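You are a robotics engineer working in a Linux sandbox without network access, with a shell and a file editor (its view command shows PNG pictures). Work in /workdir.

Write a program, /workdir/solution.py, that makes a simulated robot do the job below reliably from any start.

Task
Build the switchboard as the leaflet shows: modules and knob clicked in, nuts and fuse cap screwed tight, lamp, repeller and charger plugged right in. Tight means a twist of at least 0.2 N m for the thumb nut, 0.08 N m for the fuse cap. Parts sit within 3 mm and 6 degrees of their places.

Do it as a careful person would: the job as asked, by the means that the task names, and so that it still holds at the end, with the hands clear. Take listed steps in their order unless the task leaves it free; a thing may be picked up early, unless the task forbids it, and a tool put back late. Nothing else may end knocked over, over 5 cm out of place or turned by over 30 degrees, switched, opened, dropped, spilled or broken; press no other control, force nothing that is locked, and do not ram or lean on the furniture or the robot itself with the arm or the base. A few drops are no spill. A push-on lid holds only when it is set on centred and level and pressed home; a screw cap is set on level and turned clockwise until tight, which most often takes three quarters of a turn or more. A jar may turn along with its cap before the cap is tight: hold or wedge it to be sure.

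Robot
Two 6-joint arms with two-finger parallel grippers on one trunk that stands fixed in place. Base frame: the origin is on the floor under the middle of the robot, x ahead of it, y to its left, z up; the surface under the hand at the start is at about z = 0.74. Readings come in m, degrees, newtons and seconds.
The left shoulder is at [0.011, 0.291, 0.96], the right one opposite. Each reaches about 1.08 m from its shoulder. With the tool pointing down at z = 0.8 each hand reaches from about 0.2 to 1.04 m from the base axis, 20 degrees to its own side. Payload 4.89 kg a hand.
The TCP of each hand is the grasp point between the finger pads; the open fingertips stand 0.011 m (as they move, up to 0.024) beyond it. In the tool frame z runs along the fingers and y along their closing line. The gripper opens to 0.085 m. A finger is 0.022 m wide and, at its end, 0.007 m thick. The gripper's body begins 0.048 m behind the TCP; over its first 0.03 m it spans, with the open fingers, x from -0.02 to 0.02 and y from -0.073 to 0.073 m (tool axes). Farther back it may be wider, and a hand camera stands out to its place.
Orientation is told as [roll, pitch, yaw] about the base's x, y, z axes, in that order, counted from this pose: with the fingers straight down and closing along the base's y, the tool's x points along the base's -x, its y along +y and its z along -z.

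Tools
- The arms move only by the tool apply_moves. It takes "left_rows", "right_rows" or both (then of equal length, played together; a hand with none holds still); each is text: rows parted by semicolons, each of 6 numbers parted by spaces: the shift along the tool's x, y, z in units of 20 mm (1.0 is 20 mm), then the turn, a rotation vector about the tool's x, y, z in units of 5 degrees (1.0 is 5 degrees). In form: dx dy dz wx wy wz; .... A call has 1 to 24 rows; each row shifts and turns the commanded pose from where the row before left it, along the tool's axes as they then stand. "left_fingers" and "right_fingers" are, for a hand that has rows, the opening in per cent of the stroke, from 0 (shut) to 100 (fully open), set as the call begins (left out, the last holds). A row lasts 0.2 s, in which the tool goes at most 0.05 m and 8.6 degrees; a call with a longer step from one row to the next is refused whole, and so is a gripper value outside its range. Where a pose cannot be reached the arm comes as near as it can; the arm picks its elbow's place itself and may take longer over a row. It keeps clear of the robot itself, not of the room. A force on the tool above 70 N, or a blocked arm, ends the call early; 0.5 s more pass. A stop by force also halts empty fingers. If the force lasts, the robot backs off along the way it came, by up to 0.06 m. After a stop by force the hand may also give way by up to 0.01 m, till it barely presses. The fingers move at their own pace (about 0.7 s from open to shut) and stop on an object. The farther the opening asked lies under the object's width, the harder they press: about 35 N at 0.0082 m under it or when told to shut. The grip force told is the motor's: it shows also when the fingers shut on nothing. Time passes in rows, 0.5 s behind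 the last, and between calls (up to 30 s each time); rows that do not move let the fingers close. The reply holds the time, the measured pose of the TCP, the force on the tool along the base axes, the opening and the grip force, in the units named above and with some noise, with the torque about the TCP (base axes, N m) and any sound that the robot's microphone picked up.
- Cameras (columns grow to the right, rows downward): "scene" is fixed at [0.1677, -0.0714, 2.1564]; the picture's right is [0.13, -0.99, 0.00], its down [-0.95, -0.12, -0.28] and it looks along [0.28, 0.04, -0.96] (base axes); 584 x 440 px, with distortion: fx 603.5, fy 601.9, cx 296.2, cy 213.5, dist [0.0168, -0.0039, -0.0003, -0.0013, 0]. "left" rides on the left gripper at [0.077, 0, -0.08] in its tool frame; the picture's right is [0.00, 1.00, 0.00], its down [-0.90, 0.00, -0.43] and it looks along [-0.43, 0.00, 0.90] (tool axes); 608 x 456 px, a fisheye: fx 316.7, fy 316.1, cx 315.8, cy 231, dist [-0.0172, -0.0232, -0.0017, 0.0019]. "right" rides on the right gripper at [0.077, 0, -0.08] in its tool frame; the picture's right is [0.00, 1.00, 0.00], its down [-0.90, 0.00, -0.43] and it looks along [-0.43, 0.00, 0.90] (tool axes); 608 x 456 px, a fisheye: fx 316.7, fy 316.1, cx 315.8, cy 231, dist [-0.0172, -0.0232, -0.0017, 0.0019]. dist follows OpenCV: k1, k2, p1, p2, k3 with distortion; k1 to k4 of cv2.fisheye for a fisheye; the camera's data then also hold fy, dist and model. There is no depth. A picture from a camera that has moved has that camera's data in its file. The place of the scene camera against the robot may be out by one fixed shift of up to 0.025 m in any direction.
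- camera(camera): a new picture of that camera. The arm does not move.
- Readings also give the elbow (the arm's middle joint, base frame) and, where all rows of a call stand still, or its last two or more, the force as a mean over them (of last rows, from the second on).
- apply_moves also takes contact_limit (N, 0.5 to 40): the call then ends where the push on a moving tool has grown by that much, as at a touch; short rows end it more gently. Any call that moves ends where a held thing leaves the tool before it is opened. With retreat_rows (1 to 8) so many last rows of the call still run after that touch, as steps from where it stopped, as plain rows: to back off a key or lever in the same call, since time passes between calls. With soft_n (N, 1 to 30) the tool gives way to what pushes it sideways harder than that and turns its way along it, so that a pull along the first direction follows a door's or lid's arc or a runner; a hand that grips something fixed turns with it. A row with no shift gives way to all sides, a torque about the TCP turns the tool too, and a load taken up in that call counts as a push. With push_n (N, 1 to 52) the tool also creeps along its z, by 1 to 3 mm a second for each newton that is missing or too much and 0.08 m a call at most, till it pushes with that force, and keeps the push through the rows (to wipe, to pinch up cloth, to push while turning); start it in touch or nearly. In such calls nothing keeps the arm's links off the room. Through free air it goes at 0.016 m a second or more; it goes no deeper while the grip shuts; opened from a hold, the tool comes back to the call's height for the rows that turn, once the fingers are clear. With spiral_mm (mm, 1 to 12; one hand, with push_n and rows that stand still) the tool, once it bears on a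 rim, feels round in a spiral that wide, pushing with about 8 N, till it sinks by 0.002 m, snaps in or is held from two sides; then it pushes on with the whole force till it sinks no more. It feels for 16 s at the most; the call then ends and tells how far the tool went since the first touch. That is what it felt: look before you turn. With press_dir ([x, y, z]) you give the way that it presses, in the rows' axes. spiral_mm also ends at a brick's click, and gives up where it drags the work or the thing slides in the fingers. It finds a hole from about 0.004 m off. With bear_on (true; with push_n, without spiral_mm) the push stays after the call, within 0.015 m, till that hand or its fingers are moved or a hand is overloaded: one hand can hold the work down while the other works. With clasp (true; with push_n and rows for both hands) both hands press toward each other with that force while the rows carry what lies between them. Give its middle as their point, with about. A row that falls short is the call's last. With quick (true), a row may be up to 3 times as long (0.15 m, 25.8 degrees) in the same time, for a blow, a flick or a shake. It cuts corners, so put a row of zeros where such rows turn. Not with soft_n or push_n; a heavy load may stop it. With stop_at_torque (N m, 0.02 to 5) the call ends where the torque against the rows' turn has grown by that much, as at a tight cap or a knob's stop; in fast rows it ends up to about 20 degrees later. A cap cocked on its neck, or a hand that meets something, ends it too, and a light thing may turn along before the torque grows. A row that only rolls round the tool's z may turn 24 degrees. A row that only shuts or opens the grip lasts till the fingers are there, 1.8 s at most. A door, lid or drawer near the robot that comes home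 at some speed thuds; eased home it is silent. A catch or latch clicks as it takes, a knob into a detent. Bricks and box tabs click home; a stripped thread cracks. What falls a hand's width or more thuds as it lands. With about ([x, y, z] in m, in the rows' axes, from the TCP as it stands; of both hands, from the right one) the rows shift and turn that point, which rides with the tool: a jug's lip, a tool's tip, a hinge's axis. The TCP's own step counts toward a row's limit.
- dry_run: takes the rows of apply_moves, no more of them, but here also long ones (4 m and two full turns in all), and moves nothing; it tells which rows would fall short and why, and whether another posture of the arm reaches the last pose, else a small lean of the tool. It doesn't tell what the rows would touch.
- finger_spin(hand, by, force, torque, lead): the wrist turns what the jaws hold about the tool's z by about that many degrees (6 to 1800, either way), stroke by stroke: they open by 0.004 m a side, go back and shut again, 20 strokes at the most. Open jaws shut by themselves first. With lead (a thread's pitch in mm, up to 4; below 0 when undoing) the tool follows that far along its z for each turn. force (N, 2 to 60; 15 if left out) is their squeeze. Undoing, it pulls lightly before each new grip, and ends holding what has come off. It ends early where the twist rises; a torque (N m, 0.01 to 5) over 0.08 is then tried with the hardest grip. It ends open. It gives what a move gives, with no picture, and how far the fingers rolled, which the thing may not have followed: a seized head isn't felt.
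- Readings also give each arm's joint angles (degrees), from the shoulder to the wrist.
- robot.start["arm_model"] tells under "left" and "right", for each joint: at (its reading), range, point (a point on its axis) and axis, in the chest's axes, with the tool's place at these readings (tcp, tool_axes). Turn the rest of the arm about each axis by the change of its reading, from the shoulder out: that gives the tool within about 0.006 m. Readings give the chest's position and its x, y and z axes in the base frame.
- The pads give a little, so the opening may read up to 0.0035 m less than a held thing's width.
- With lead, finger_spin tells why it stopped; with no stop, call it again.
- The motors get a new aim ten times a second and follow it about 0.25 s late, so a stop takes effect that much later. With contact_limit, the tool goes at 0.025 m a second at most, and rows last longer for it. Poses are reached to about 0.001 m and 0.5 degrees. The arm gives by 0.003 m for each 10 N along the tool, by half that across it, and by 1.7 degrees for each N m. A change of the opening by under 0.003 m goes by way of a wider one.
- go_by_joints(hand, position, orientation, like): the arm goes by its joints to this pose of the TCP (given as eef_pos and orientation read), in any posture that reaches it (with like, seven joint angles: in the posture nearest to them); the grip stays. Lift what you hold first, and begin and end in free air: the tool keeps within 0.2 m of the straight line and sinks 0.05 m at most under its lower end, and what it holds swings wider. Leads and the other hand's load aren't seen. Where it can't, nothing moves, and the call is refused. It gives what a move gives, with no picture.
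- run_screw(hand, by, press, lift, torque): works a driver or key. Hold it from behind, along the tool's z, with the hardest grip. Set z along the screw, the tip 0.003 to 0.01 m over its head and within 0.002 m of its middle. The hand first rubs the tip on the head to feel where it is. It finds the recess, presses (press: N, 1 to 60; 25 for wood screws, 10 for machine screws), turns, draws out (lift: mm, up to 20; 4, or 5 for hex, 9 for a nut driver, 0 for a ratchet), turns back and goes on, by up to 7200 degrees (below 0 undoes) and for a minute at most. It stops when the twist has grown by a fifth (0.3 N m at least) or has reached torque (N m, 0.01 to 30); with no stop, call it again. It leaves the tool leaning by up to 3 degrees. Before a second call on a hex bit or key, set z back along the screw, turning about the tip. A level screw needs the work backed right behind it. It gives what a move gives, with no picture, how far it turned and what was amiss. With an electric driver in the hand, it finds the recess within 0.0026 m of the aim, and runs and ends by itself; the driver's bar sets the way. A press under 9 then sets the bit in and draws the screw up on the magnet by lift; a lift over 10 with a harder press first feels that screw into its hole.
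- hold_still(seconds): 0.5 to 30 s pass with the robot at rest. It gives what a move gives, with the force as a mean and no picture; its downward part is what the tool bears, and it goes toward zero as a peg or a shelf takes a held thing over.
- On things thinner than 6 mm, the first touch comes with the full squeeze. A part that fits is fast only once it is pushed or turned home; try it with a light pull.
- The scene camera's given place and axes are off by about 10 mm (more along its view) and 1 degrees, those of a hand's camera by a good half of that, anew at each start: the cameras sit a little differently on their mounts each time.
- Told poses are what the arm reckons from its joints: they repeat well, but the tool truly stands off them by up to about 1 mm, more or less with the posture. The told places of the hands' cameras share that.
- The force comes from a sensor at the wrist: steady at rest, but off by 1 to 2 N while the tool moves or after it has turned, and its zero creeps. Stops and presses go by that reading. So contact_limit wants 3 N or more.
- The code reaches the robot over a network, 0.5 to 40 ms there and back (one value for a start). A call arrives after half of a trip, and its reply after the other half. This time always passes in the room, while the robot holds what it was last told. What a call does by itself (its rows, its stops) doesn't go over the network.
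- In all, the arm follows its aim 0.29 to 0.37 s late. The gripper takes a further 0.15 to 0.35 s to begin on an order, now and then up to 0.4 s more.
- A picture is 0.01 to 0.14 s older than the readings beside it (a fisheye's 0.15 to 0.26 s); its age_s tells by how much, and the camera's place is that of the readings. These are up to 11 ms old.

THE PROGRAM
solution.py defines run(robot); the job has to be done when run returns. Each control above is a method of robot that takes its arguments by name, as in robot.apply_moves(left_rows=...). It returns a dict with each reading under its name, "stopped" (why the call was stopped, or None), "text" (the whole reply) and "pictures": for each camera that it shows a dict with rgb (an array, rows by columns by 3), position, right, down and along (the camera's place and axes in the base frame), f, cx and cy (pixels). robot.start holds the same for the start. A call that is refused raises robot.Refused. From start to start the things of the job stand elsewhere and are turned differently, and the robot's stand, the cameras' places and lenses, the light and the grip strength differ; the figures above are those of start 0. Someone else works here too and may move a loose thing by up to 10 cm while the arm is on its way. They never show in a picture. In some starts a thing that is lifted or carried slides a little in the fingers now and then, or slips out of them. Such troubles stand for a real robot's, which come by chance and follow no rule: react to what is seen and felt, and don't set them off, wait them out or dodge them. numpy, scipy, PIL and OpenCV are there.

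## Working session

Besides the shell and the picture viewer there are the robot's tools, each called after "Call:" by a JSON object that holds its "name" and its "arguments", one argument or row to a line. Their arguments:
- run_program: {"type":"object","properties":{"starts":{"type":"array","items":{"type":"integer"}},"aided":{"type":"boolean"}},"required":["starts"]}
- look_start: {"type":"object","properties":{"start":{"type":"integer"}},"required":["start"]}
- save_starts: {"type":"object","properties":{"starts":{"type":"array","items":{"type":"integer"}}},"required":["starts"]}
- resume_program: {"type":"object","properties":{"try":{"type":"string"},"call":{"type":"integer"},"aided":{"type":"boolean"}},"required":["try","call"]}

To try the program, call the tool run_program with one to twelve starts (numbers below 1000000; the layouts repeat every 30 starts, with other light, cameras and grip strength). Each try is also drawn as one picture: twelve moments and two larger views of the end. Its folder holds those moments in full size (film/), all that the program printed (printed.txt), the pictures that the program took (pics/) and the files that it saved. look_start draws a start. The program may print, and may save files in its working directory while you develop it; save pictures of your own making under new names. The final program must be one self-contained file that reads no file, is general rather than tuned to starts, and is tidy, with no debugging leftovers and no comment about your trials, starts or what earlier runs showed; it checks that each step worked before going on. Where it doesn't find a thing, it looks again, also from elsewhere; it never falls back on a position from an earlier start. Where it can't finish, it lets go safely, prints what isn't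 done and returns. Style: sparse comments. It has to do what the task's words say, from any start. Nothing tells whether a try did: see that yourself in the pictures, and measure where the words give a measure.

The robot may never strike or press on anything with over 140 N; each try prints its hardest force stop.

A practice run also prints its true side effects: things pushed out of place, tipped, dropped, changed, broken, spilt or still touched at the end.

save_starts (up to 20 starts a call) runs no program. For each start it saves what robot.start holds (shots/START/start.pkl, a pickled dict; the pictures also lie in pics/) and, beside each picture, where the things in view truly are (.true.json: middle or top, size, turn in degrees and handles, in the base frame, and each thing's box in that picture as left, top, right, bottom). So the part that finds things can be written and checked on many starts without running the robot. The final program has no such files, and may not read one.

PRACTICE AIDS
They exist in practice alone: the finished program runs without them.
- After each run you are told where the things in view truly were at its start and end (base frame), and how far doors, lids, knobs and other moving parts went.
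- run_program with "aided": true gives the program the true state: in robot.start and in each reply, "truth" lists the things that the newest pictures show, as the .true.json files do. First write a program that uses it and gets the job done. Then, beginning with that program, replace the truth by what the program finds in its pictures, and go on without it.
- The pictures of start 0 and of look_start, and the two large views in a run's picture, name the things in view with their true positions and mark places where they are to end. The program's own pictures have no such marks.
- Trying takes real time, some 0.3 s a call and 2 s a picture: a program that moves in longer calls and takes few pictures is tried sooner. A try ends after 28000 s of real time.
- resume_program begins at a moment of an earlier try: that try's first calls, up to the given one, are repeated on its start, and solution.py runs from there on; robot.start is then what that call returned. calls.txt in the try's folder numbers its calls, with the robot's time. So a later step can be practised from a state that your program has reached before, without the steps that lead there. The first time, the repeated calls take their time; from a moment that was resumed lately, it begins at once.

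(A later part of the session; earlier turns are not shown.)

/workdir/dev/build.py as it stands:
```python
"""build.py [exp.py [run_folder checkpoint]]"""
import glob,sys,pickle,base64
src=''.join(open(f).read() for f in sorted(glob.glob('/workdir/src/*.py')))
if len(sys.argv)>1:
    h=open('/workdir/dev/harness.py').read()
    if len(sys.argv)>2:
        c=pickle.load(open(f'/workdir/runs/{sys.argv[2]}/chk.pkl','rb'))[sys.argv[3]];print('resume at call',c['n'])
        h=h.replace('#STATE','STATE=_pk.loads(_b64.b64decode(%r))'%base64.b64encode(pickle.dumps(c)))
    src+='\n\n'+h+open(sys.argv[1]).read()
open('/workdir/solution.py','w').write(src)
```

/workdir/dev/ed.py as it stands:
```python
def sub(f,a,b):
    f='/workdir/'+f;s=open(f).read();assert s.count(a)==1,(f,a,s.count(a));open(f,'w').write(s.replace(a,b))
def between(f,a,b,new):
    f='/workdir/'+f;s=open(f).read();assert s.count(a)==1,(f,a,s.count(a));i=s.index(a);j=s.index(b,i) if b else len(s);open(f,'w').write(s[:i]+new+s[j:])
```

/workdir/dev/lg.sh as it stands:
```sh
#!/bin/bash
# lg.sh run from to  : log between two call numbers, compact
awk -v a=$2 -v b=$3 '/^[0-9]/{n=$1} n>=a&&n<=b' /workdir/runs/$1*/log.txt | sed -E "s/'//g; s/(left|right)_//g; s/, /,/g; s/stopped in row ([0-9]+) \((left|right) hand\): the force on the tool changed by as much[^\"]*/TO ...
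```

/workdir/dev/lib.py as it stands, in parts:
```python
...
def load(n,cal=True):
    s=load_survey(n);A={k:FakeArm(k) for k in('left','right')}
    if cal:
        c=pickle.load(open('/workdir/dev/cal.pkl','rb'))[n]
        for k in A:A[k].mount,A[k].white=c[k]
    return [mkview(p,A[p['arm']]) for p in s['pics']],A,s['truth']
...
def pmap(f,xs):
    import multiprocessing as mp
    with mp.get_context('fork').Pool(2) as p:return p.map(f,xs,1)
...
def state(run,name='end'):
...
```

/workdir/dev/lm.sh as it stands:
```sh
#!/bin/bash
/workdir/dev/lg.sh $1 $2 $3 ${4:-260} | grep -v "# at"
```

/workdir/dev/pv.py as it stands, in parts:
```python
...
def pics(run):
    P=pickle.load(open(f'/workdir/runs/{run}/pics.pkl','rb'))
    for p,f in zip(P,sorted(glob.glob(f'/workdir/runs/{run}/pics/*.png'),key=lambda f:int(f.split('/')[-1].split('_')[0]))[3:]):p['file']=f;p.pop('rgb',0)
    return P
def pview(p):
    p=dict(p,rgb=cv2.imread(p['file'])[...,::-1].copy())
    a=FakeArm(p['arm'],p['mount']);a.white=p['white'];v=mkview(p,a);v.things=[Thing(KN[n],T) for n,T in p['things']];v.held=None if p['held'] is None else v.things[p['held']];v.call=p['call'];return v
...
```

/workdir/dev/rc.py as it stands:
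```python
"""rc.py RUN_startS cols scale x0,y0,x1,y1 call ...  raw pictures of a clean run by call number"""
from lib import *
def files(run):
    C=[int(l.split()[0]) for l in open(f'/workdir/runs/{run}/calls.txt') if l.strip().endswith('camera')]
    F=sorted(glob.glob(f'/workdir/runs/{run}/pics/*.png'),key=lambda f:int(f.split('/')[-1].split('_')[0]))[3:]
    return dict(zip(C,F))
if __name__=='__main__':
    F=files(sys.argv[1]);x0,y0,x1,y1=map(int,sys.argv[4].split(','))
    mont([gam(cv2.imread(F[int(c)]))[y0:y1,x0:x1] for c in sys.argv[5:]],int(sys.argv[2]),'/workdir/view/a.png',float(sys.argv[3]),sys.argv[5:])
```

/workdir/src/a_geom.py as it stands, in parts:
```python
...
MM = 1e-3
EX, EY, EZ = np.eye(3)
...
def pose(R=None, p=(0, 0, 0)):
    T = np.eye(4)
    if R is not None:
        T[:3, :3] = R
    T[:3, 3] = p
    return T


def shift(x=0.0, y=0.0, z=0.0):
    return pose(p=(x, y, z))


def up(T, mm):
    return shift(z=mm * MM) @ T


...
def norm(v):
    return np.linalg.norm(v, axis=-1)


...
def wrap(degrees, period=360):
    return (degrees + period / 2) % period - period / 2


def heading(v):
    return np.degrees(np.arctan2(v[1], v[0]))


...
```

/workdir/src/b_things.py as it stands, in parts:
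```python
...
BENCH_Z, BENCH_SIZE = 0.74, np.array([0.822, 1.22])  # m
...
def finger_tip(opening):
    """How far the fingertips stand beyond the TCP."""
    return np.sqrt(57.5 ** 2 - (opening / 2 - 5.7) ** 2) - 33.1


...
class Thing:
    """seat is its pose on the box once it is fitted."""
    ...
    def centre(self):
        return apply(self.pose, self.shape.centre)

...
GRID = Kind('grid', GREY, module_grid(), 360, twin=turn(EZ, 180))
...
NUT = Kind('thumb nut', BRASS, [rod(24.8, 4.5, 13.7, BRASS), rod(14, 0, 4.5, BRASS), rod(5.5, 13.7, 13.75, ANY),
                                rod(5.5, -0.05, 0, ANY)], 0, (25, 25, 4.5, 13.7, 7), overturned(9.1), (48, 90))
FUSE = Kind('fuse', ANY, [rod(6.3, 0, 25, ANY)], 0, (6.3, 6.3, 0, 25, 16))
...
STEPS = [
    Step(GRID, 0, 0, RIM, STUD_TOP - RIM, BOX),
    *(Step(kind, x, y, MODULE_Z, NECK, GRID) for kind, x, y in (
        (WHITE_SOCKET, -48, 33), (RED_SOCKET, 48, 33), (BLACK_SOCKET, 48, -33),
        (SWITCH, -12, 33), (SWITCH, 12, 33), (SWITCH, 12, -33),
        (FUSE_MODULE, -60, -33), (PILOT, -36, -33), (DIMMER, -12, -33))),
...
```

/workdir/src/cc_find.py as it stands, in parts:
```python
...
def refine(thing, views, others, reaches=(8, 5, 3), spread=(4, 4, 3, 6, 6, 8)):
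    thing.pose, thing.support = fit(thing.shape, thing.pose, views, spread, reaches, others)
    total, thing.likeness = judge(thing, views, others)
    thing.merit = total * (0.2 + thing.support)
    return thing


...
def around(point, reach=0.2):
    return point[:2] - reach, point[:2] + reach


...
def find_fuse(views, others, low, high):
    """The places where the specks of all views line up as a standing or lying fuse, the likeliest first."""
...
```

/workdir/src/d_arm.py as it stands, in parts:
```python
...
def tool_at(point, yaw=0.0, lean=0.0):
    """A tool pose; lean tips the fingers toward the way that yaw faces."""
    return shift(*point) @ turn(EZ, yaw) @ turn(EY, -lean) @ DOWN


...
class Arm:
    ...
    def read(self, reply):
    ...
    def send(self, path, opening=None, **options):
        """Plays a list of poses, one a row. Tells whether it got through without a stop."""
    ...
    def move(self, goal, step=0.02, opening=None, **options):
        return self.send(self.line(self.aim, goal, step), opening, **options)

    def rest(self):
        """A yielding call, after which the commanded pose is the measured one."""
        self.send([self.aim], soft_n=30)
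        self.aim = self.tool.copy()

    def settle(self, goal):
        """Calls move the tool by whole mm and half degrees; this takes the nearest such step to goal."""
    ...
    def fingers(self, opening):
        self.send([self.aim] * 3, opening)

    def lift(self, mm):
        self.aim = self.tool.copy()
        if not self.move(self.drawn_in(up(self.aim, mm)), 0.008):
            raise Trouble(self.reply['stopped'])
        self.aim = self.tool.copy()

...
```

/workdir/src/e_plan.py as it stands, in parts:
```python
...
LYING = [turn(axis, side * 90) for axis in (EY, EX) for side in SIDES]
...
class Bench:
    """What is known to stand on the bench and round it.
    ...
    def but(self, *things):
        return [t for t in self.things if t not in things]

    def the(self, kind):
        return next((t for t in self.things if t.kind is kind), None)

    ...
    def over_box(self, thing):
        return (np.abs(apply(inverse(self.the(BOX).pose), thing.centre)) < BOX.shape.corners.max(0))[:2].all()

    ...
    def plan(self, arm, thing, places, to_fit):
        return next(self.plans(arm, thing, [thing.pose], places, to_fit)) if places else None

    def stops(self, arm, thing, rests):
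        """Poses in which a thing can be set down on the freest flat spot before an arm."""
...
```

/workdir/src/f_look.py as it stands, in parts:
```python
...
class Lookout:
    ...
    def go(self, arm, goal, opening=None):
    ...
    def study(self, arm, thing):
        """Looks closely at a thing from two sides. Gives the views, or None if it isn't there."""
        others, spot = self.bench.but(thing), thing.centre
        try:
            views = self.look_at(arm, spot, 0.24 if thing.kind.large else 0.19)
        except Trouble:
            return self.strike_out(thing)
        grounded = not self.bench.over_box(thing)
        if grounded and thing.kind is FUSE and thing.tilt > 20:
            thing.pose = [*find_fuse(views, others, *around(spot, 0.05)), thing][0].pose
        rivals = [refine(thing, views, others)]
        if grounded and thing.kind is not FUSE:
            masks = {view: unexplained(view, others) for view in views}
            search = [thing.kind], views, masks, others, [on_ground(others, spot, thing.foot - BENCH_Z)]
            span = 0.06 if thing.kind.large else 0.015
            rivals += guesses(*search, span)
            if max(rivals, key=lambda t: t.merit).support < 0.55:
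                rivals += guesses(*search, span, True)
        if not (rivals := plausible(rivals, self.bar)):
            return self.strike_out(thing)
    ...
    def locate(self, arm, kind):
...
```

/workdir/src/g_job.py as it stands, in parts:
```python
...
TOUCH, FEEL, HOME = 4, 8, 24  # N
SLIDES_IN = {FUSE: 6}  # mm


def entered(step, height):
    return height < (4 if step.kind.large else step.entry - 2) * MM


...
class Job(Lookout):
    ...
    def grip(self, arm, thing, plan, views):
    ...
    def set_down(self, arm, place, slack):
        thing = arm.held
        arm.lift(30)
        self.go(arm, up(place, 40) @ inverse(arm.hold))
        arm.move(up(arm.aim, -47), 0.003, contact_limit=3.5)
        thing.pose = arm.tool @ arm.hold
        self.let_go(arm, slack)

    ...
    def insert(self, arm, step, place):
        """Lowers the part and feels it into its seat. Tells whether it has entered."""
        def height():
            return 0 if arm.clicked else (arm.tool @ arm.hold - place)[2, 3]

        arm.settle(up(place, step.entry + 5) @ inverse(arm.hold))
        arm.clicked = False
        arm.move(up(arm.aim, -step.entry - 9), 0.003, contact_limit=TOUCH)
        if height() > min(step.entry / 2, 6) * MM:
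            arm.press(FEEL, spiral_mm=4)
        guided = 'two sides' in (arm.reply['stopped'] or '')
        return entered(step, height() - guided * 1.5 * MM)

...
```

```bash
cd /workdir && cat > dev/t27.py <<'E'
from pv import *
import re,json,warnings;warnings.simplefilter('ignore')
def truth(n):
    for f in glob.glob(f'/workdir/shots/{n}/pics/*.true.json'):
        d=json.load(open(f));d=d if isinstance(d,list) else d.get('things',d)
        for t in d:
            if t['name']=='cartridge fuse':return np.array(t.get('centre',t.get('middle')))
def one(f):
    run=f.split('/')[-2];txt=open(f).read()
    m=re.search(r'refine study fuse \[(\d+), (\d+)\]',txt)
    if not m:return
    try:b=state(run,'s13').bench;P=pics(run)
    except Exception as e:return
    V=[pview(P[int(i)]) for i in m.groups()];t=b.the(FUSE)
    if t is None:return
    oth=b.but(t);tr=truth(int(run.split('start')[1])%30)
    def s(r):return '%5.1f %4.1f %4.1f|'%((r.centre-tr)[2]*1e3,norm((r.centre-tr)[:2])*1e3,r.merit)
    A=refine(copy.copy(t),V,oth);B=[refine(r,V,oth) for r in find_fuse(V,oth,*around(t.centre,.05))[:1]]
    ray=np.mean([v.eye for v in V],0)-A.centre;ray/=ray[2]
    C=[refine(Thing(FUSE,shift(*(A.centre+ray*(BENCH_Z+(z+12.5)*MM-A.centre[2])-12.5*MM*EZ))),V,oth,(8,5,3),(4,4,.7,1,1,1)) for z in(0,8)]
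    return run[:3]+':%4s '%run[9:]+'T'*int(tr[2]>.756)+' '*int(tr[2]<=.756)+'%5.1f|'%((t.centre-tr)[2]*1e3)+s(A)+'t%2.0f '%A.tilt+(s(B[0]) if B else ' '*16)+''.join(s(r) for r in sorted(C,key=lambda r:-r.merit))
for l in pmap(one,sorted(glob.glob('/workdir/runs/0[34]*/log.txt')+glob.glob('/workdir/runs/02[89]*/log.txt'))):
    if l:print(l)
E
python dev/t27.py
```

```text
028:  32    0.3| -0.4  0.2 18.2|t 0  -0.4  0.2 18.3|  0.2  0.1 18.0|  8.6  5.1  8.5|
028:  37 T  0.2|  0.2  0.5 21.3|t 0   0.2  0.5 21.4|  0.3  0.5 21.3| -7.0  0.7 13.8|
028:  38    0.6| -0.6  0.9 23.9|t 1  -0.6  0.9 23.8| -0.1  1.1 23.8|  8.7  0.8 13.1|
028:  39    0.7|  0.7  1.5 23.6|t 1   0.7  1.6 23.6|  0.6  1.6 23.5|  7.2  0.6 18.8|
028:  40 T  0.8|  1.1  0.9 18.3|t 1   1.1  0.9 18.4|  0.7  0.9 18.6| -7.8  1.2 13.4|
028:  44    0.2| -0.1  0.4 22.8|t 0  -0.1  0.4 22.8|  0.1  0.5 22.9|  8.0  1.7 14.9|
028:  48    0.7| -0.6  0.7 19.5|t 0  -0.7  0.7 19.4|  0.1  0.7 19.0|  8.2  1.9 11.8|
028:  49    0.5|  0.6  0.2 21.5|t 0   0.7  0.2 21.5|  0.5  0.2 21.5|  4.9  3.2 20.1|
028:  51    0.4|  0.1  0.5 24.6|t 0   0.1  0.6 24.6|  0.3  0.5 24.6|  8.6  0.7 13.7|
028:  52 T  0.8|  0.5  0.8 19.9|t 0   0.6  0.8 19.9|  0.5  0.8 19.8| -6.8  0.5 17.8|
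030:  11    0.1| -0.1  0.2 20.1|t 1  -0.0  0.3 20.0|  0.2  0.3 20.0|  6.8  0.6 15.7|
030:  16    0.3|  1.1  1.0 24.0|t 0   1.1  1.1 24.3|  0.7  1.1 24.2|  5.7  1.7 24.2|
030:   3    0.5|  0.0  0.7 25.5|t 0   0.0  0.7 25.5|  0.3  0.8 25.3|  8.6  0.5 15.4|
030:   5    0.3| -0.7  0.6 22.3|t 0  -0.7  0.6 22.3|  0.0  0.7 22.2|  8.0  5.8  9.7|
030:  56 T  0.7|  0.3  0.7 21.1|t 0   0.3  0.7 21.1|  0.4  0.7 21.1| -7.7  1.0 12.8|
030:  57 T  0.4|  0.1  0.1 24.1|t 0   0.1  0.1 24.2|  0.3  0.0 24.1| -7.1  0.6 15.4|
032:  33    0.6|  0.7  1.5 24.9|t 0   0.7  1.5 24.9|  0.6  1.5 24.8|  6.6  3.1 19.3|
032:  34    0.5|  0.3  0.4 20.0|t 1   0.4  0.5 19.8|  0.4  0.5 20.0|  8.6  2.0 12.9|
032:  36   -0.2|  0.5  1.6 21.9|t 1   0.5  1.7 21.9|  0.5  1.7 22.1|  7.2  5.3 15.2|
032:  73    0.6|  0.0  0.2 20.7|t 1   0.0  0.2 20.8|  0.3  0.2 20.7|  8.3  1.9 14.5|
032:  76    0.6|  0.7  0.2 23.4|t 1   0.7  0.2 23.3|  0.6  0.1 23.5|  5.7  1.3 23.4|
032:  77    0.5|  0.2  1.2 15.9|t 1   0.2  1.2 15.9|  0.4  1.2 16.1|  7.8  5.5  9.9|
032:  80 T  0.5|  0.3  0.2 20.1|t 0   0.4  0.3 20.1|  0.4  0.3 20.1| -6.8  0.4 11.8|
032:  83    0.4|  0.7  0.6 11.0|t 1   0.6  0.6 11.3|  5.7  1.1 12.2|  0.6  0.7 11.3|
033: 105    0.7|  0.4  1.1 22.4|t 1   0.3  1.1 22.0|  0.4  1.1 22.1|  8.4  5.0  4.6|
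033:  62    0.6|  0.2  0.2 11.5|t 0   0.2  0.2 11.1|  0.4  0.3 11.5|  8.4  4.7  7.6|
033:  67 T  0.5|  0.3  0.2 21.6|t 1   0.4  0.2 21.8|  0.4  0.2 21.7| -6.8  0.8 15.6|
033:  83    0.5|  1.2  0.6 14.3|t 1   1.1  0.6 14.5|  0.8  0.7 14.8|  5.8  1.1 12.4|
033:  86 T  1.1|  1.1  0.9 18.8|t 0   1.1  0.9 18.8|  0.8  1.0 18.8| -7.5  1.0 13.1|
033:  89    0.7|  0.7  1.6 17.6|t 6   0.5  1.6 17.8|  0.5  0.4 16.4|  8.1  1.1 13.9|
034: 101    0.2| -0.4  1.1 18.8|t 0  -0.4  1.1 19.0|  0.0  1.1 18.9|  8.1  2.7 12.0|
034: 114    0.6|  0.1  0.6 21.3|t 0   0.0  0.6 21.3|  0.3  0.6 21.3|  7.9  0.8 12.1|
034: 117 T  1.2|  0.9  0.5 21.3|t 0   0.9  0.5 21.2|  0.7  0.5 21.1| -8.6  0.4 11.3|
034: 118 T  0.6|  0.7  0.4 22.2|t 1   0.7  0.4 22.3|  0.6  0.4 22.3| -8.6  0.4 13.9|
034: 119    0.7|  0.5  1.9 17.0|t 8   0.5  1.6 16.8|  0.4  0.3 16.3|  8.4  0.5 14.1|
034:  91 T  0.4|  0.0  1.1 19.0|t 6   0.0  1.1 19.1|  0.2  0.2 16.6| -7.5  3.4 13.3|
034:  94    0.5|  0.2  0.5 19.6|t 0   0.1  0.5 19.7|  0.2  0.5 19.5|  7.3  0.8 13.1|
034:  95    0.7|  0.7  0.2 19.8|t 0   0.7  0.1 19.8|  0.6  0.2 19.9|  7.4  3.8  9.7|
035: 100 T -7.0| -5.6  0.7 17.3|t 3  -0.9  0.8 19.8| -0.0  0.8 20.2| -7.3  0.9 14.1|
035: 104    0.3| -0.1  0.2 19.4|t 1  -0.1  0.3 19.4|  0.2  0.2 19.3|  6.7  0.6 15.0|
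035: 110 T  0.7|  0.3  0.6 21.6|t 0   0.3  0.6 21.6|  0.4  0.7 21.6| -6.9  0.4 14.0|
035: 112 T  0.9|  1.3  0.7 21.0|t 0   1.4  0.7 21.0|  0.9  0.9 20.8| -8.1  1.1 16.4|
035:  88 T  0.6|  0.3  0.2 22.3|t 0   0.3  0.2 22.2|  0.4  0.2 22.2| -8.8  0.3 13.5|
035:  98    1.0|  0.1  0.7 23.7|t 1  -0.1  0.7 23.8|  0.2  0.7 23.7|  5.7  1.8 20.2|
035:  99    0.1|  0.2  0.5 20.7|t 0   0.2  0.5 20.7|  0.3  0.4 20.7|  7.0  0.7 16.2|
036: 100 T -0.8| -1.2  0.6 23.8|t 1  -1.2  0.6 23.9| -0.1  0.4 23.4| -5.3  1.7 21.8|
036: 112 T  1.0|  0.3  1.0 20.4|t 0   0.3  1.0 20.3|  0.4  0.9 20.3| -6.9  1.4 16.0|
036:  95    0.6|  0.6  0.2 23.5|t 0   0.6  0.2 23.6|  5.5  1.1 23.6|  0.5  0.3 23.2|
040: 120   -0.0| -0.2  0.8 22.8|t 0  -0.2  0.8 22.8|  0.1  0.9 22.8|  9.1  4.0 11.2|
040: 128    0.9|  0.3  0.7 15.1|t 0   0.2  0.7 15.1|  0.4  0.8 15.1|  7.9  1.7 11.0|
040: 134    0.6|  0.6  0.2 19.1|t 1   0.6  0.2 19.1|  0.5  0.2 19.1|  6.7  0.9 14.4|
040: 135   -0.0|  1.0  0.7 20.0|t 1   0.9  0.9 20.1|  0.8  0.8 19.9|  7.0  4.4 12.4|
040: 136    0.7|  0.3  0.8 25.4|t 1   0.2  0.8 25.5|  0.3  0.8 25.5|  7.7  4.2 17.0|
040: 138    0.8| -0.2  0.5 21.7|t 0  -0.3  0.4 21.7|  0.1  0.6 21.7|  8.0  0.5 12.8|
040: 140 T  0.5|  0.6  0.3 20.5|t 0   0.6  0.3 20.5|  0.5  0.3 20.4| -7.8  0.5 12.7|
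040: 143    0.7|  1.5  0.1 14.7|t 1   1.4  0.1 14.7|  6.0  1.3 16.0|  0.9  0.1 14.5|
041:1002 T -6.0| -0.4  0.3 19.4|t 0  -0.0  0.4 19.7|  0.2  0.5 19.8| -7.0  0.1 14.3|
041:1003   -0.3|  0.1  0.8 20.9|t 0   0.2  0.7 20.8|  5.4  1.7 21.5|  0.4  0.8 21.1|
041:1005    0.7| -0.0  0.6 18.9|t 1  -0.1  0.6 19.0|  0.2  0.6 18.9|  9.4  4.5  6.9|
041:1007    0.4| -0.2  0.3 15.7|t 1  -0.2  1.5 13.2|  0.2  0.3 15.6|  7.7  4.4 10.5|
041:1009    1.4|  1.4  1.0 22.4|t 0  -3.8  2.2 18.1|  0.9  1.3 22.3|  5.3  1.8 21.3|
041:1011    1.2|  0.6  1.0 24.6|t 1   0.4  1.1 24.5|  0.4  1.0 24.5|  6.0  1.7 20.9|
041:1012 T  0.5|  0.4  0.3 18.4|t 1   0.3  0.4 18.2|  0.4  0.3 18.4| -6.8  0.8 16.1|
041:1016 T  0.3|  0.1  0.4 23.0|t 0   0.1  0.4 23.0|  0.3  0.4 23.0| -7.9  1.0 13.3|
042:1020    0.3|  0.8  1.3 19.4|t 1   0.8  1.3 19.3|  0.6  1.3 19.4|  9.8  4.9  6.6|
042:1022    0.7| -1.2  0.8 16.4|t 1   3.2  6.2 14.0| -0.0  0.9 14.9|  7.7  4.0 11.0|
042:1023    0.7|  1.2  0.3 24.0|t 0   1.2  0.3 24.2|  0.8  0.4 23.9|  6.1  1.3 20.0|
042:1026    1.1|  0.2  0.3 22.0|t 0   0.1  0.3 21.9|  0.3  0.3 22.1|  9.2  1.9 14.8|
042:1027 T  0.5|  0.2  0.5 20.4|t 1   0.1  0.5 20.4|  0.3  0.5 20.5| -7.2  1.0 14.1|
042:1030 T  0.4|  0.2  0.5 15.3|t 1   0.2  0.5 15.3|  0.4  0.5 15.3| -7.6  0.6 12.6|
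042:1039    0.7|  0.4  0.5 21.7|t 0   0.4  0.5 21.7|  0.5  0.5 21.6|  4.8  3.5 21.4|
042:1045    0.3| -0.1  0.9 22.5|t 0   0.0  0.9 22.4|  0.3  1.0 22.2|  5.3  2.4 16.3|
```

```bash
cd /workdir && cat > dev/t28.py <<'E'
from pv import *
import re,warnings;warnings.simplefilter('ignore')
def one(f):
    run=f.split('/')[-2];txt=open(f).read();out=[]
    try:P=pics(run)
    except Exception:return []
    for m in re.finditer(r'refine study fuse \[(\d+), (\d+)\]',txt):
        V=[pview(P[int(i)]) for i in m.groups()];b=Bench();b.things=V[0].things;t=b.the(FUSE)
        if t.tilt<20 or b.over_box(t):continue
        oth=b.but(t);A=refine(copy.copy(t),V,oth);B=[refine(r,V,oth) for r in find_fuse(V,oth,*around(t.centre,.05))[:1]]
        if not B or norm(A.centre-B[0].centre)>1e-3:out.append(run+str(m.groups())+' '.join(f'{r.centre*1e3} t{r.tilt:.0f} s{r.support:.2f} m{r.merit:.1f} |' for r in [A]+B))
        else:out.append('.')
    return out
R=sum(pmap(one,sorted(glob.glob('/workdir/runs/03[579]*/log.txt')+glob.glob('/workdir/runs/04[12]*/log.txt'))),[])
print(R.count('.'),'agree');print('\n'.join(r for r in R if r!='.'))
E
python dev/t28.py
```

```text
53 agree
035_start88('182', '183')[319.03 -78.78 742.13] t87 s0.68 m18.3 |
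037_start100('51', '52')[ 513.09 -333.32  742.16] t90 s0.68 m19.3 |
037_start100('72', '73')[ 510.2  -317.38  741.66] t92 s0.74 m20.3 |
039_start100('75', '76')[ 503.07 -327.5   741.91] t90 s0.72 m19.8 | [ 504.27 -324.11  737.2 ] t96 s0.66 m18.0 |
039_start98('51', '52')[ 407.7  -418.32  741.77] t91 s0.64 m18.5 |
041_start1002('154', '155')[568.07 -53.42 740.14] t112 s0.72 m18.7 | [567.78 -54.61 742.63] t90 s0.73 m18.2 |
041_start1002('157', '158')[570.54 -52.96 740.03] t69 s0.78 m21.8 | [570.18 -54.22 742.55] t90 s0.76 m22.1 |
041_start1002('160', '161')[568.45 -56.8  739.84] t80 s0.68 m19.8 | [568.08 -57.91 742.68] t90 s0.72 m20.9 |
041_start1005('151', '152')[ 574.02 -140.99  758.11] t68 s0.51 m5.6 | [ 579.63 -144.48  751.13] t92 s0.78 m19.6 |
042_start1027('185', '186')[ 901.31 -198.06  742.52] t88 s0.82 m2.3 |
042_start1039('153', '154')[468.1   73.87 741.88] t101 s0.60 m12.1 |
```

```bash
cd /workdir && cat > /tmp/p.py <<'E'
import sys;sys.path.insert(0,'/workdir/dev')
from ed import *
sub('src/f_look.py',"""        grounded = not self.bench.over_box(thing)
        if grounded and thing.kind is FUSE and thing.tilt > 20:
            thing.pose = [*find_fuse(views, others, *around(spot, 0.05)), thing][0].pose
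        rivals = [refine(thing, views, others)]
""","""        grounded, rivals = not self.bench.over_box(thing), [thing]
        if grounded and thing.kind is FUSE and (afresh := find_fuse(views, others, *around(spot, 0.05))):
            rivals = afresh[:1] + rivals * bool(thing.tilt < 20)
        rivals = [refine(rival, views, others) for rival in rivals]
""")
sub('src/g_job.py',"""SLIDES_IN = {FUSE: 6}  # mm


def entered(step, height):
    return height < (4 if step.kind.large else step.entry - 2) * MM
""","""# Heights over the seat (mm): from which a part slides in by itself, and under which it can't be on the rim.
SLIDES_IN, SURELY_IN = {FUSE: 6}, {FUSE: 2.5, NUT: 4.5}


def entered(step, height):
    return height < SLIDES_IN.get(step.kind, 4 if step.kind.large else step.entry - 2) * MM
""")
sub('src/g_job.py',"if height() > min(step.entry / 2, 6) * MM:","if height() > SURELY_IN.get(step.kind, 6) * MM:")
E
python /tmp/p.py; awk 'length>120' src/*.py; cat dev/e11.py; cat > dev/e15.py <<'E'
# does a shallow pinch hold a lying fuse?
def _work(j):
    if j.done:return
    b=j.bench;arm=j.right;j.done[STEPS[0]]=b.the(GRID)
    t,views=j.locate(arm,FUSE)
    p=b.plan(arm,t,b.stops(arm,t,LYING[:2]),False);j.grip(arm,t,p,views);j.set_down(arm,p.place,p.leaving_slack)
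    for end,h in (0,4.0),(0,4.5),(0,5),(1,4.5),(1,5.2),(0,4.5):
        t,views=j.locate(arm,FUSE);w=25 if end else 6.3
        yaw=wrap(heading(t.pose[:3,2])+90*end,180)
        T=tool_at(t.centre+EZ*(finger_tip(w+8)-3.15)*MM,yaw)
        j.go(arm,up(T,20),w+8);arm.settle(up(T,8));arm.move(up(arm.aim,-12),.002,contact_limit=3);f=arm.reply['right_force'][2]
        floor=arm.tool[2,3]/MM-finger_tip(arm.width);T=arm.tool.copy();T[2,3]=(floor+h+finger_tip(w))*MM
        arm.rest();arm.lift(12);arm.settle(T);arm.fingers(0);w0=arm.width;h0=arm.tool[2,3]/MM-finger_tip(w0)-floor
        arm.lift(8);w1=arm.width;arm.send([arm.aim]*20);w2=arm.width;arm.send([arm.aim]*24);arm.send([arm.aim]*24)
        print('end' if end else 'side','floor %.1f f %.1f tips at %.1f'%(floor,f,h0),'widths',w0,w1,w2,arm.width,'grip',arm.reply['right_finger_force'])
        arm.move(up(arm.aim,-8),.003,contact_limit=3);arm.fingers(w+6);arm.lift(50)
Job.work=_work
E
python dev/build.py dev/e15.py
```

```text
# lying fuse: reduced job, the harness lays the fuse down three times
STRICT=True
def _work(j):
    if j.done:return
    for i in(0,7,8,10):
        s=STEPS[i];arm=j.left if s.kind.large else j.right
        j.carry_out(arm,s)
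        if i!=7:j.park(arm)
    arm=j.right;b=j.bench;rng=np.random.default_rng(int(j.robot.start['pictures']['scene']['rgb'].sum()));s=STEPS[13];out=[]
    for k in range(3):
        if s in j.done:
            t=j.done.pop(s);t.seat=None;views=j.look_at(arm,t.centre,.19)
        else:t,views=j.locate(arm,FUSE)
        plan=b.plan(arm,t,[up(t.pose,30)],True);j.grip(arm,t,plan,views);arm.lift(40)
        spot=b.stops(arm,t,[np.eye(4)])[0][:3,3]+np.r_[rng.uniform(-.02,.02,2),.055]
        j.go(arm,next(T for T in (tool_at(spot,rng.uniform(-150,150),30) for _ in range(99)) if b.ways(arm,T,30,[3],b.but(t))));arm.held=None;arm.fingers(30);arm.lift(40)
        b.things.remove(t);j.doubts.append(spot);event('LAID');n=len(EVENTS)
        j.carry_out(arm,s);out.append(len(EVENTS)-n);print('ok',out[-1],end='; ')
Job.work=_work
```

Call:
{"name": "run_program", "arguments": {
  "starts": [1062,1060,1057],
  "aided": true
}}

```text
start 1062: the program ran to its end; ended at 93 s after 38 calls; force stops 0; side effects: none; picture: runs/044_start1062/film.png
truly, at the start (base frame, m): surface box middle [0.681, -0.079, 0.777], turned -83.0 degrees; module grid middle [0.392, 0.0, 0.747], turned -85.0 degrees; cover plate middle [0.678, 0.236, 0.772], turned -91.0 degrees; cartridge fuse middle [0.539, -0.498, 0.76], turned 38.0 degrees; socket module middle [0.688, -0.27, 0.764], turned -90.0 degrees; switch module middle [0.603, -0.255, 0.766], turned -90.0 degrees; switch module middle [0.603, -0.299, 0.766], turned -90.0 degrees; socket module middle [0.688, -0.345, 0.764], turned -90.0 degrees; fuse module middle [0.603, -0.343, 0.77], turned -90.0 degrees; pilot module middle [0.622, -0.395, 0.765], turned 132.0 degrees; dimmer module middle [0.573, -0.46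, 0.771], turned 80.0 degrees; switch module middle [0.442, -0.552, 0.758], turned 24.0 degrees; socket module middle [0.688, -0.42, 0.764], turned -90.0 degrees; thumb nut middle [0.535, -0.273, 0.755], turned -59.0 degrees; thumb nut middle [0.441, -0.26, 0.747], turned 175.0 degrees; fuse cap middle [0.426, -0.331, 0.752], turned -176.0 degrees
truly, at the end (base frame, m): surface box middle [0.681, -0.079, 0.777], turned -83.0 degrees; module grid middle [0.392, 0.0, 0.747], turned -85.0 degrees; cover plate middle [0.678, 0.236, 0.772], turned -91.0 degrees; cartridge fuse middle [0.539, -0.498, 0.76], turned 38.0 degrees; socket module middle [0.688, -0.27, 0.764], turned -90.0 degrees; switch module middle [0.603, -0.255, 0.766], turned -90.0 degrees; switch module middle [0.603, -0.299, 0.766], turned -90.0 degrees; socket module middle [0.688, -0.345, 0.764], turned -90.0 degrees; fuse module middle [0.603, -0.343, 0.77], turned -90.0 degrees; pilot module middle [0.622, -0.395, 0.765], turned 132.0 degrees; dimmer module middle [0.573, -0.46, 0.771], turned 80.0 degrees; switch module middle [0.442, -0.552, 0.758], turned 24.0 degrees; socket module middle [0.688, -0.42, 0.764], turned -90.0 degrees; thumb nut middle [0.535, -0.273, 0.755], turned -59.0 degrees; thumb nut middle [0.441, -0.26, 0.747], turned 175.0 degrees; fuse cap middle [0.426, -0.331, 0.752], turned -176.0 degrees
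Traceback (most recent call last):
  File "solution.py", line 2096, in run
    try:main(j)
        ~~~~^^^
  File "solution.py", line 2092, in main
    try:_run(j.robot)
        ~~~~^^^^^^^^^
  File "solution.py", line 1979, in run
    job.build()
    ~~~~~~~~~^^
  File "solution.py", line 1973, in build
    self.work()
    ~~~~~~~~~^^
  File "solution.py", line 2106, in _work
    p=b.plan(arm,t,b.stops(arm,t,LYING[:2]),False);j.grip(arm,t,p,views);j.set_down(arm,p.place,p.leaving_slack)
                                                   ~~~~~~^^^^^^^^^^^^^^^
  File "solution.py", line 1714, in grip
    grasp, before = plan.grasp, thing.pose
                    ^^^^^^^^^^
AttributeError: 'NoneType' object has no attribute 'grasp'

calls 38 pics 18 real 116 cpu 44 0 events MB 403

start 1060: the program ran to its end; ended at 165 s after 68 calls; force stops 0; side effects: none; picture: runs/044_start1060/film.png
truly, at the start (base frame, m): surface box middle [0.562, 0.025, 0.777], turned 8.0 degrees; module grid middle [0.574, 0.308, 0.755], turned 155.0 degrees; cover plate middle [0.821, 0.319, 0.772], turned -93.0 degrees; cartridge fuse middle [0.588, -0.399, 0.76], turned 118.0 degrees; socket module middle [0.788, -0.17, 0.764], turned -90.0 degrees; switch module middle [0.691, -0.133, 0.766], turned 80.0 degrees; switch module middle [0.703, -0.199, 0.766], turned -90.0 degrees; socket module middle [0.788, -0.245, 0.764], turned -90.0 degrees; fuse module middle [0.703, -0.243, 0.77], turned -90.0 degrees; pilot module middle [0.703, -0.287, 0.765], turned -90.0 degrees; dimmer module middle [0.703, -0.331, 0.771], turned -90.0 degrees; switch module middle [0.697, -0.394, 0.766], turned 75.0 degrees; socket module middle [0.788, -0.32, 0.764],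 turned -90.0 degrees; thumb nut middle [0.627, -0.192, 0.755], turned 58.0 degrees; thumb nut middle [0.477, -0.204, 0.747], turned -74.0 degrees; fuse cap middle [0.599, -0.34, 0.76], turned -105.0 degrees
truly, at the end (base frame, m): surface box middle [0.562, 0.025, 0.777], turned 8.0 degrees; module grid middle [0.574, 0.308, 0.755], turned 155.0 degrees; cover plate middle [0.821, 0.319, 0.772], turned -93.0 degrees; cartridge fuse middle [0.511, -0.316, 0.743], turned 88.0 degrees; socket module middle [0.788, -0.17, 0.764], turned -90.0 degrees; switch module middle [0.691, -0.133, 0.766], turned 80.0 degrees; switch module middle [0.703, -0.199, 0.766], turned -90.0 degrees; socket module middle [0.788, -0.245, 0.764], turned -90.0 degrees; fuse module middle [0.703, -0.243, 0.77], turned -90.0 degrees; pilot module middle [0.703, -0.287, 0.765], turned -90.0 degrees; dimmer module middle [0.703, -0.331, 0.771], turned -90.0 degrees; switch module middle [0.697, -0.394, 0.766], turned 75.0 degrees; socket module middle [0.788, -0.32, 0.764], turned -90.0 degrees; thumb nut middle [0.627, -0.192, 0.755], turned 58.0 degrees; thumb nut middle [0.477, -0.204, 0.747], turned -74.0 degrees; fuse cap middle [0.599, -0.34, 0.76], turned -105.0 degrees
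Stopped: stopped in row 2 (right hand): the held thing left the tool; the commanded pose is now the measured one
Not fitted: white socket, red socket, black socket, switch, switch, switch, fuse module, pilot light, dimmer, cover, thumb nut, thumb nut, fuse, knob, fuse cap, charger, repeller, lamp
calls 68 pics 21 real 165 cpu 46 0 events MB 406

start 1057: the program ran to its end; ended at 155 s after 68 calls; force stops 0; side effects: none; picture: runs/044_start1057/film.png
truly, at the start (base frame, m): surface box middle [0.565, 0.035, 0.777], turned -90.0 degrees; module grid middle [0.593, 0.383, 0.757], turned 111.0 degrees; cover plate middle [0.826, 0.363, 0.772], turned -90.0 degrees; cartridge fuse middle [0.59, -0.366, 0.76], turned 56.0 degrees; socket module middle [0.788, -0.17, 0.764], turned -90.0 degrees; switch module middle [0.681, -0.132, 0.766], turned -112.0 degrees; switch module middle [0.703, -0.199, 0.766], turned -90.0 degrees; socket module middle [0.788, -0.245, 0.764], turned -90.0 degrees; fuse module middle [0.682, -0.248, 0.77], turned 95.0 degrees; pilot module middle [0.703, -0.287, 0.765], turned -90.0 degrees; dimmer module middle [0.703, -0.331, 0.771], turned -90.0 degrees; switch module middle [0.702, -0.426, 0.758], turned -152.0 degrees; socket module middle [0.788, -0.32, 0.764], turned -90.0 degrees; thumb nut middle [0.499, -0.137, 0.747], turned -172.0 degrees; thumb nut middle [0.469, -0.186, 0.747], turned -19.0 degrees; fuse cap middle [0.427, -0.293, 0.752], turned -53.0 degrees
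truly, at the end (base frame, m): surface box middle [0.565, 0.035, 0.777], turned -90.0 degrees; module grid middle [0.593, 0.383, 0.757], turned 111.0 degrees; cover plate middle [0.826, 0.363, 0.772], turned -90.0 degrees; cartridge fuse middle [0.531, -0.336, 0.743], turned -90.0 degrees; socket module middle [0.788, -0.17, 0.764], turned -90.0 degrees; switch module middle [0.681, -0.132, 0.766], turned -112.0 degrees; switch module middle [0.703, -0.199, 0.766], turned -90.0 degrees; socket module middle [0.788, -0.245, 0.764], turned -90.0 degrees; fuse module middle [0.682, -0.248, 0.77], turned 95.0 degrees; pilot module middle [0.703, -0.287, 0.765], turned -90.0 degrees; dimmer module middle [0.703, -0.331, 0.771], turned -90.0 degrees; switch module middle [0.702, -0.426, 0.758], turned -152.0 degrees; socket module middle [0.788, -0.32, 0.764], turned -90.0 degrees; thumb nut middle [0.499, -0.137, 0.747], turned -172.0 degrees; thumb nut middle [0.469, -0.186, 0.747], turned -19.0 degrees; fuse cap middle [0.427, -0.293, 0.752], turned -53.0 degrees
Stopped: stopped in row 2 (right hand): the held thing left the tool; the commanded pose is now the measured one
Not fitted: white socket, red socket, black socket, switch, switch, switch, fuse module, pilot light, dimmer, cover, thumb nut, thumb nut, fuse, knob, fuse cap, charger, repeller, lamp
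calls 68 pics 21 real 146 cpu 30 0 events MB 407
```

```bash
cd /workdir && grep "study fuse" runs/044*/log.txt | cut -c1-150; dev/lm.sh 044_start1060 56 66 190; dev/lm.sh 044_start1057 56 66 190
```

```text
runs/044_start1057/log.txt:#  refine study fuse [16, 17] -0.0 -0.1 0.0 -0.2 -0.1 0.1 s0.82 l0.83
runs/044_start1057/log.txt:#  refine study fuse [16, 17] 0.6 0.4 0.1 0.0 -0.2 -0.9 s0.81 l0.83
runs/044_start1057/log.txt:#  study fuse 589.8 -366.0 748.0 0.0 -0.0 -90.4
runs/044_start1057/log.txt:#  refine study fuse [19, 20] 0.2 -0.1 0.1 -0.0 0.0 -0.7 s0.70 l0.75
runs/044_start1057/log.txt:#  study fuse 517.5 -336.5 743.2 -180.0 -90.0 0.0
runs/044_start1060/log.txt:#  refine study fuse [16, 17] 0.0 -0.0 0.0 0.1 -0.1 -0.4 s0.79 l0.78
runs/044_start1060/log.txt:#  refine study fuse [16, 17] 0.3 0.6 0.1 1.1 -0.1 -0.3 s0.79 l0.78
runs/044_start1060/log.txt:#  study fuse 587.6 -398.5 748.2 0.0 -0.0 8.3
runs/044_start1060/log.txt:#  refine study fuse [19, 20] 0.4 0.0 0.1 0.1 -1.1 -0.3 s0.74 l0.79
runs/044_start1060/log.txt:#  study fuse 497.8 -315.1 743.1 -0.0 -90.0 178.5
runs/044_start1062/log.txt:#  refine study fuse [16, 17] 0.0 0.1 -0.3 0.2 0.2 -2.0 s0.76 l0.71
runs/044_start1062/log.txt:#  refine study fuse [16, 17] 0.4 0.2 -0.7 -0.0 0.3 -2.4 s0.77 l0.71
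runs/044_start1062/log.txt:#  study fuse 539.0 -498.0 748.0 -0.0 0.0 -83.1
56 t148 r {fingers: 16.76,rows: 11} p[ 510.1 -315.5 784.7] o[-0.2,0.0,-1.5] F[0.5,-0.5,1.4] M[0.12,0.09,0.01] w13.9 g0.0 
57 t149 r {soft_n: 30,rows: 1} p[ 510. -315.5 784.8] o[-0.2,0.0,-1.5] F[-0.4,0.1,-0.2] M[-0.02,-0.06,0.0] w13.9 g0.1 
58 t150 r {soft_n: 30,rows: 5} p[ 509.9 -315.5 772. ] o[-0.2,0.0,-1.5] F[0.0,-0.4,0.3] M[0.06,0.01,-0.01] w13.9 g0.1 
59 t152 r {contact_limit: 3,rows: 7} p[ 510.3 -315.6 764.4] o[-0.2,0.0,-1.5] F[0.5,-0.2,0.4] M[0.05,0.06,0.02] w13.9 g0.0 ["TOUCH7"]
60 t153 r {soft_n: 30,rows: 1} p[ 510.3 -315.6 764.4] o[-0.2,0.0,-1.5] F[-0.1,0.4,0.1] M[-0.05,-0.01,0.0] w14.3 g0.0 
61 t154 r {rows: 2} p[ 510. -315.7 776.2] o[-0.2,0.0,-1.5] F[1.1,0.1,-0.4] M[-0.02,0.14,-0.02] w14.3 g0.0 
62 t155 r {soft_n: 30,rows: 1} p[ 510. -315.7 776.2] o[-0.2,0.0,-1.5] F[-0.1,-0.1,0.0] M[0.02,-0.01,0.0] w14.3 g0.1 
63 t156 r {soft_n: 30,rows: 3} p[ 509.9 -315.5 767.7] o[-0.2,0.0,-1.5] F[-0.6,0.5,0.1] M[-0.09,-0.08,0.02] w14.3 g0.0 
64 t157 r {soft_n: 30,rows: 2} p[ 509.8 -315.4 769.1] o[-0.2,0.0,-1.5] F[-0.1,-0.1,0.4] M[0.02,-0.02,-0.01] w14.3 g0.0 
65 t159 r {fingers: 0.0,rows: 3} p[ 510.9 -315.8 769.7] o[0.0,0.4,-1.5] F[-0.2,0.0,2.2] M[0.02,-0.08,-0.02] w0.0 g20.5 
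66 t160 r {rows: 2} p[ 510.1 -315.8 771. ] o[0.0,0.5,-1.5] F[-0.2,-0.2,-0.2] M[0.04,-0.03,-0.01] w0.0 g23.6 [stopped in row 2 (right hand): the held thing left the tool;RESET]
56 pic 20
# refine study fuse [19,20] 0.2 -0.1 0.1 -0.0 0.0 -0.7 s0.70 l0.75
# study fuse 517.5 -336.5 743.2 -180.0 -90.0 0.0
57 t138 r {fingers: 16.76,rows: 11} p[ 530.1 -336.7 784.4] o[-0.1,0.0,0.2] F[0.1,0.2,0.8] M[0.01,-0.02,0.04] w14.0 g0.0 
58 t139 r {soft_n: 30,rows: 1} p[ 530.1 -336.7 784.5] o[-0.1,0.0,0.2] F[-0.1,0.1,-0.1] M[-0.02,-0.01,-0.01] w14.0 g0.1 
59 t140 r {soft_n: 30,rows: 5} p[ 530.1 -336. 772.6] o[-0.1,0.0,-0.3] F[-0.1,0.4,-0.7] M[-0.07,-0.03,0.0] w14.0 g0.0 
60 t142 r {contact_limit: 3,rows: 7} p[ 529.8 -336.1 764.1] o[-0.1,0.0,-0.3] F[0.9,-0.3,0.6] M[0.03,0.1,-0.03] w14.0 g0.0 ["TOUCH7"]
61 t143 r {soft_n: 30,rows: 1} p[ 529.8 -336.1 764.1] o[-0.1,0.0,-0.3] F[0.1,-0.1,0.1] M[0.0,0.01,0.0] w14.0 g0.1 
62 t144 r {rows: 2} p[ 529.7 -336.1 776.2] o[-0.1,0.0,-0.3] F[-0.4,-0.5,0.1] M[0.09,-0.05,-0.02] w14.0 g0.1 
63 t145 r {soft_n: 30,rows: 1} p[ 529.8 -336.1 776.3] o[-0.1,0.0,-0.3] F[0.5,0.0,-0.1] M[-0.01,0.08,-0.01] w14.0 g0.1 
64 t147 r {soft_n: 30,rows: 4} p[ 529.9 -336. 768.6] o[-0.1,0.0,-0.3] F[-0.2,-0.2,0.4] M[0.04,-0.02,0.02] w14.0 g0.1 
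65 t149 r {fingers: 0.0,rows: 3} p[ 530.1 -336.2 769.8] o[-0.1,0.0,-0.3] F[-0.5,-0.2,3.6] M[0.0,0.02,0.02] w0.0 g14.1 
66 t150 r {rows: 2} p[ 529.7 -336.3 773. ] o[-0.1,0.0,-0.3] F[-0.2,-0.2,0.2] M[0.02,-0.02,0.01] w0.0 g18.4 [stopped in row 2 (right hand): the held thing left the tool;RESET]
```

```bash
cd /workdir && python dev/build.py dev/e0.py && python -m py_compile solution.py && rm -rf bak/src045 && cp -r src bak/src045
```

```text
(no output)
```

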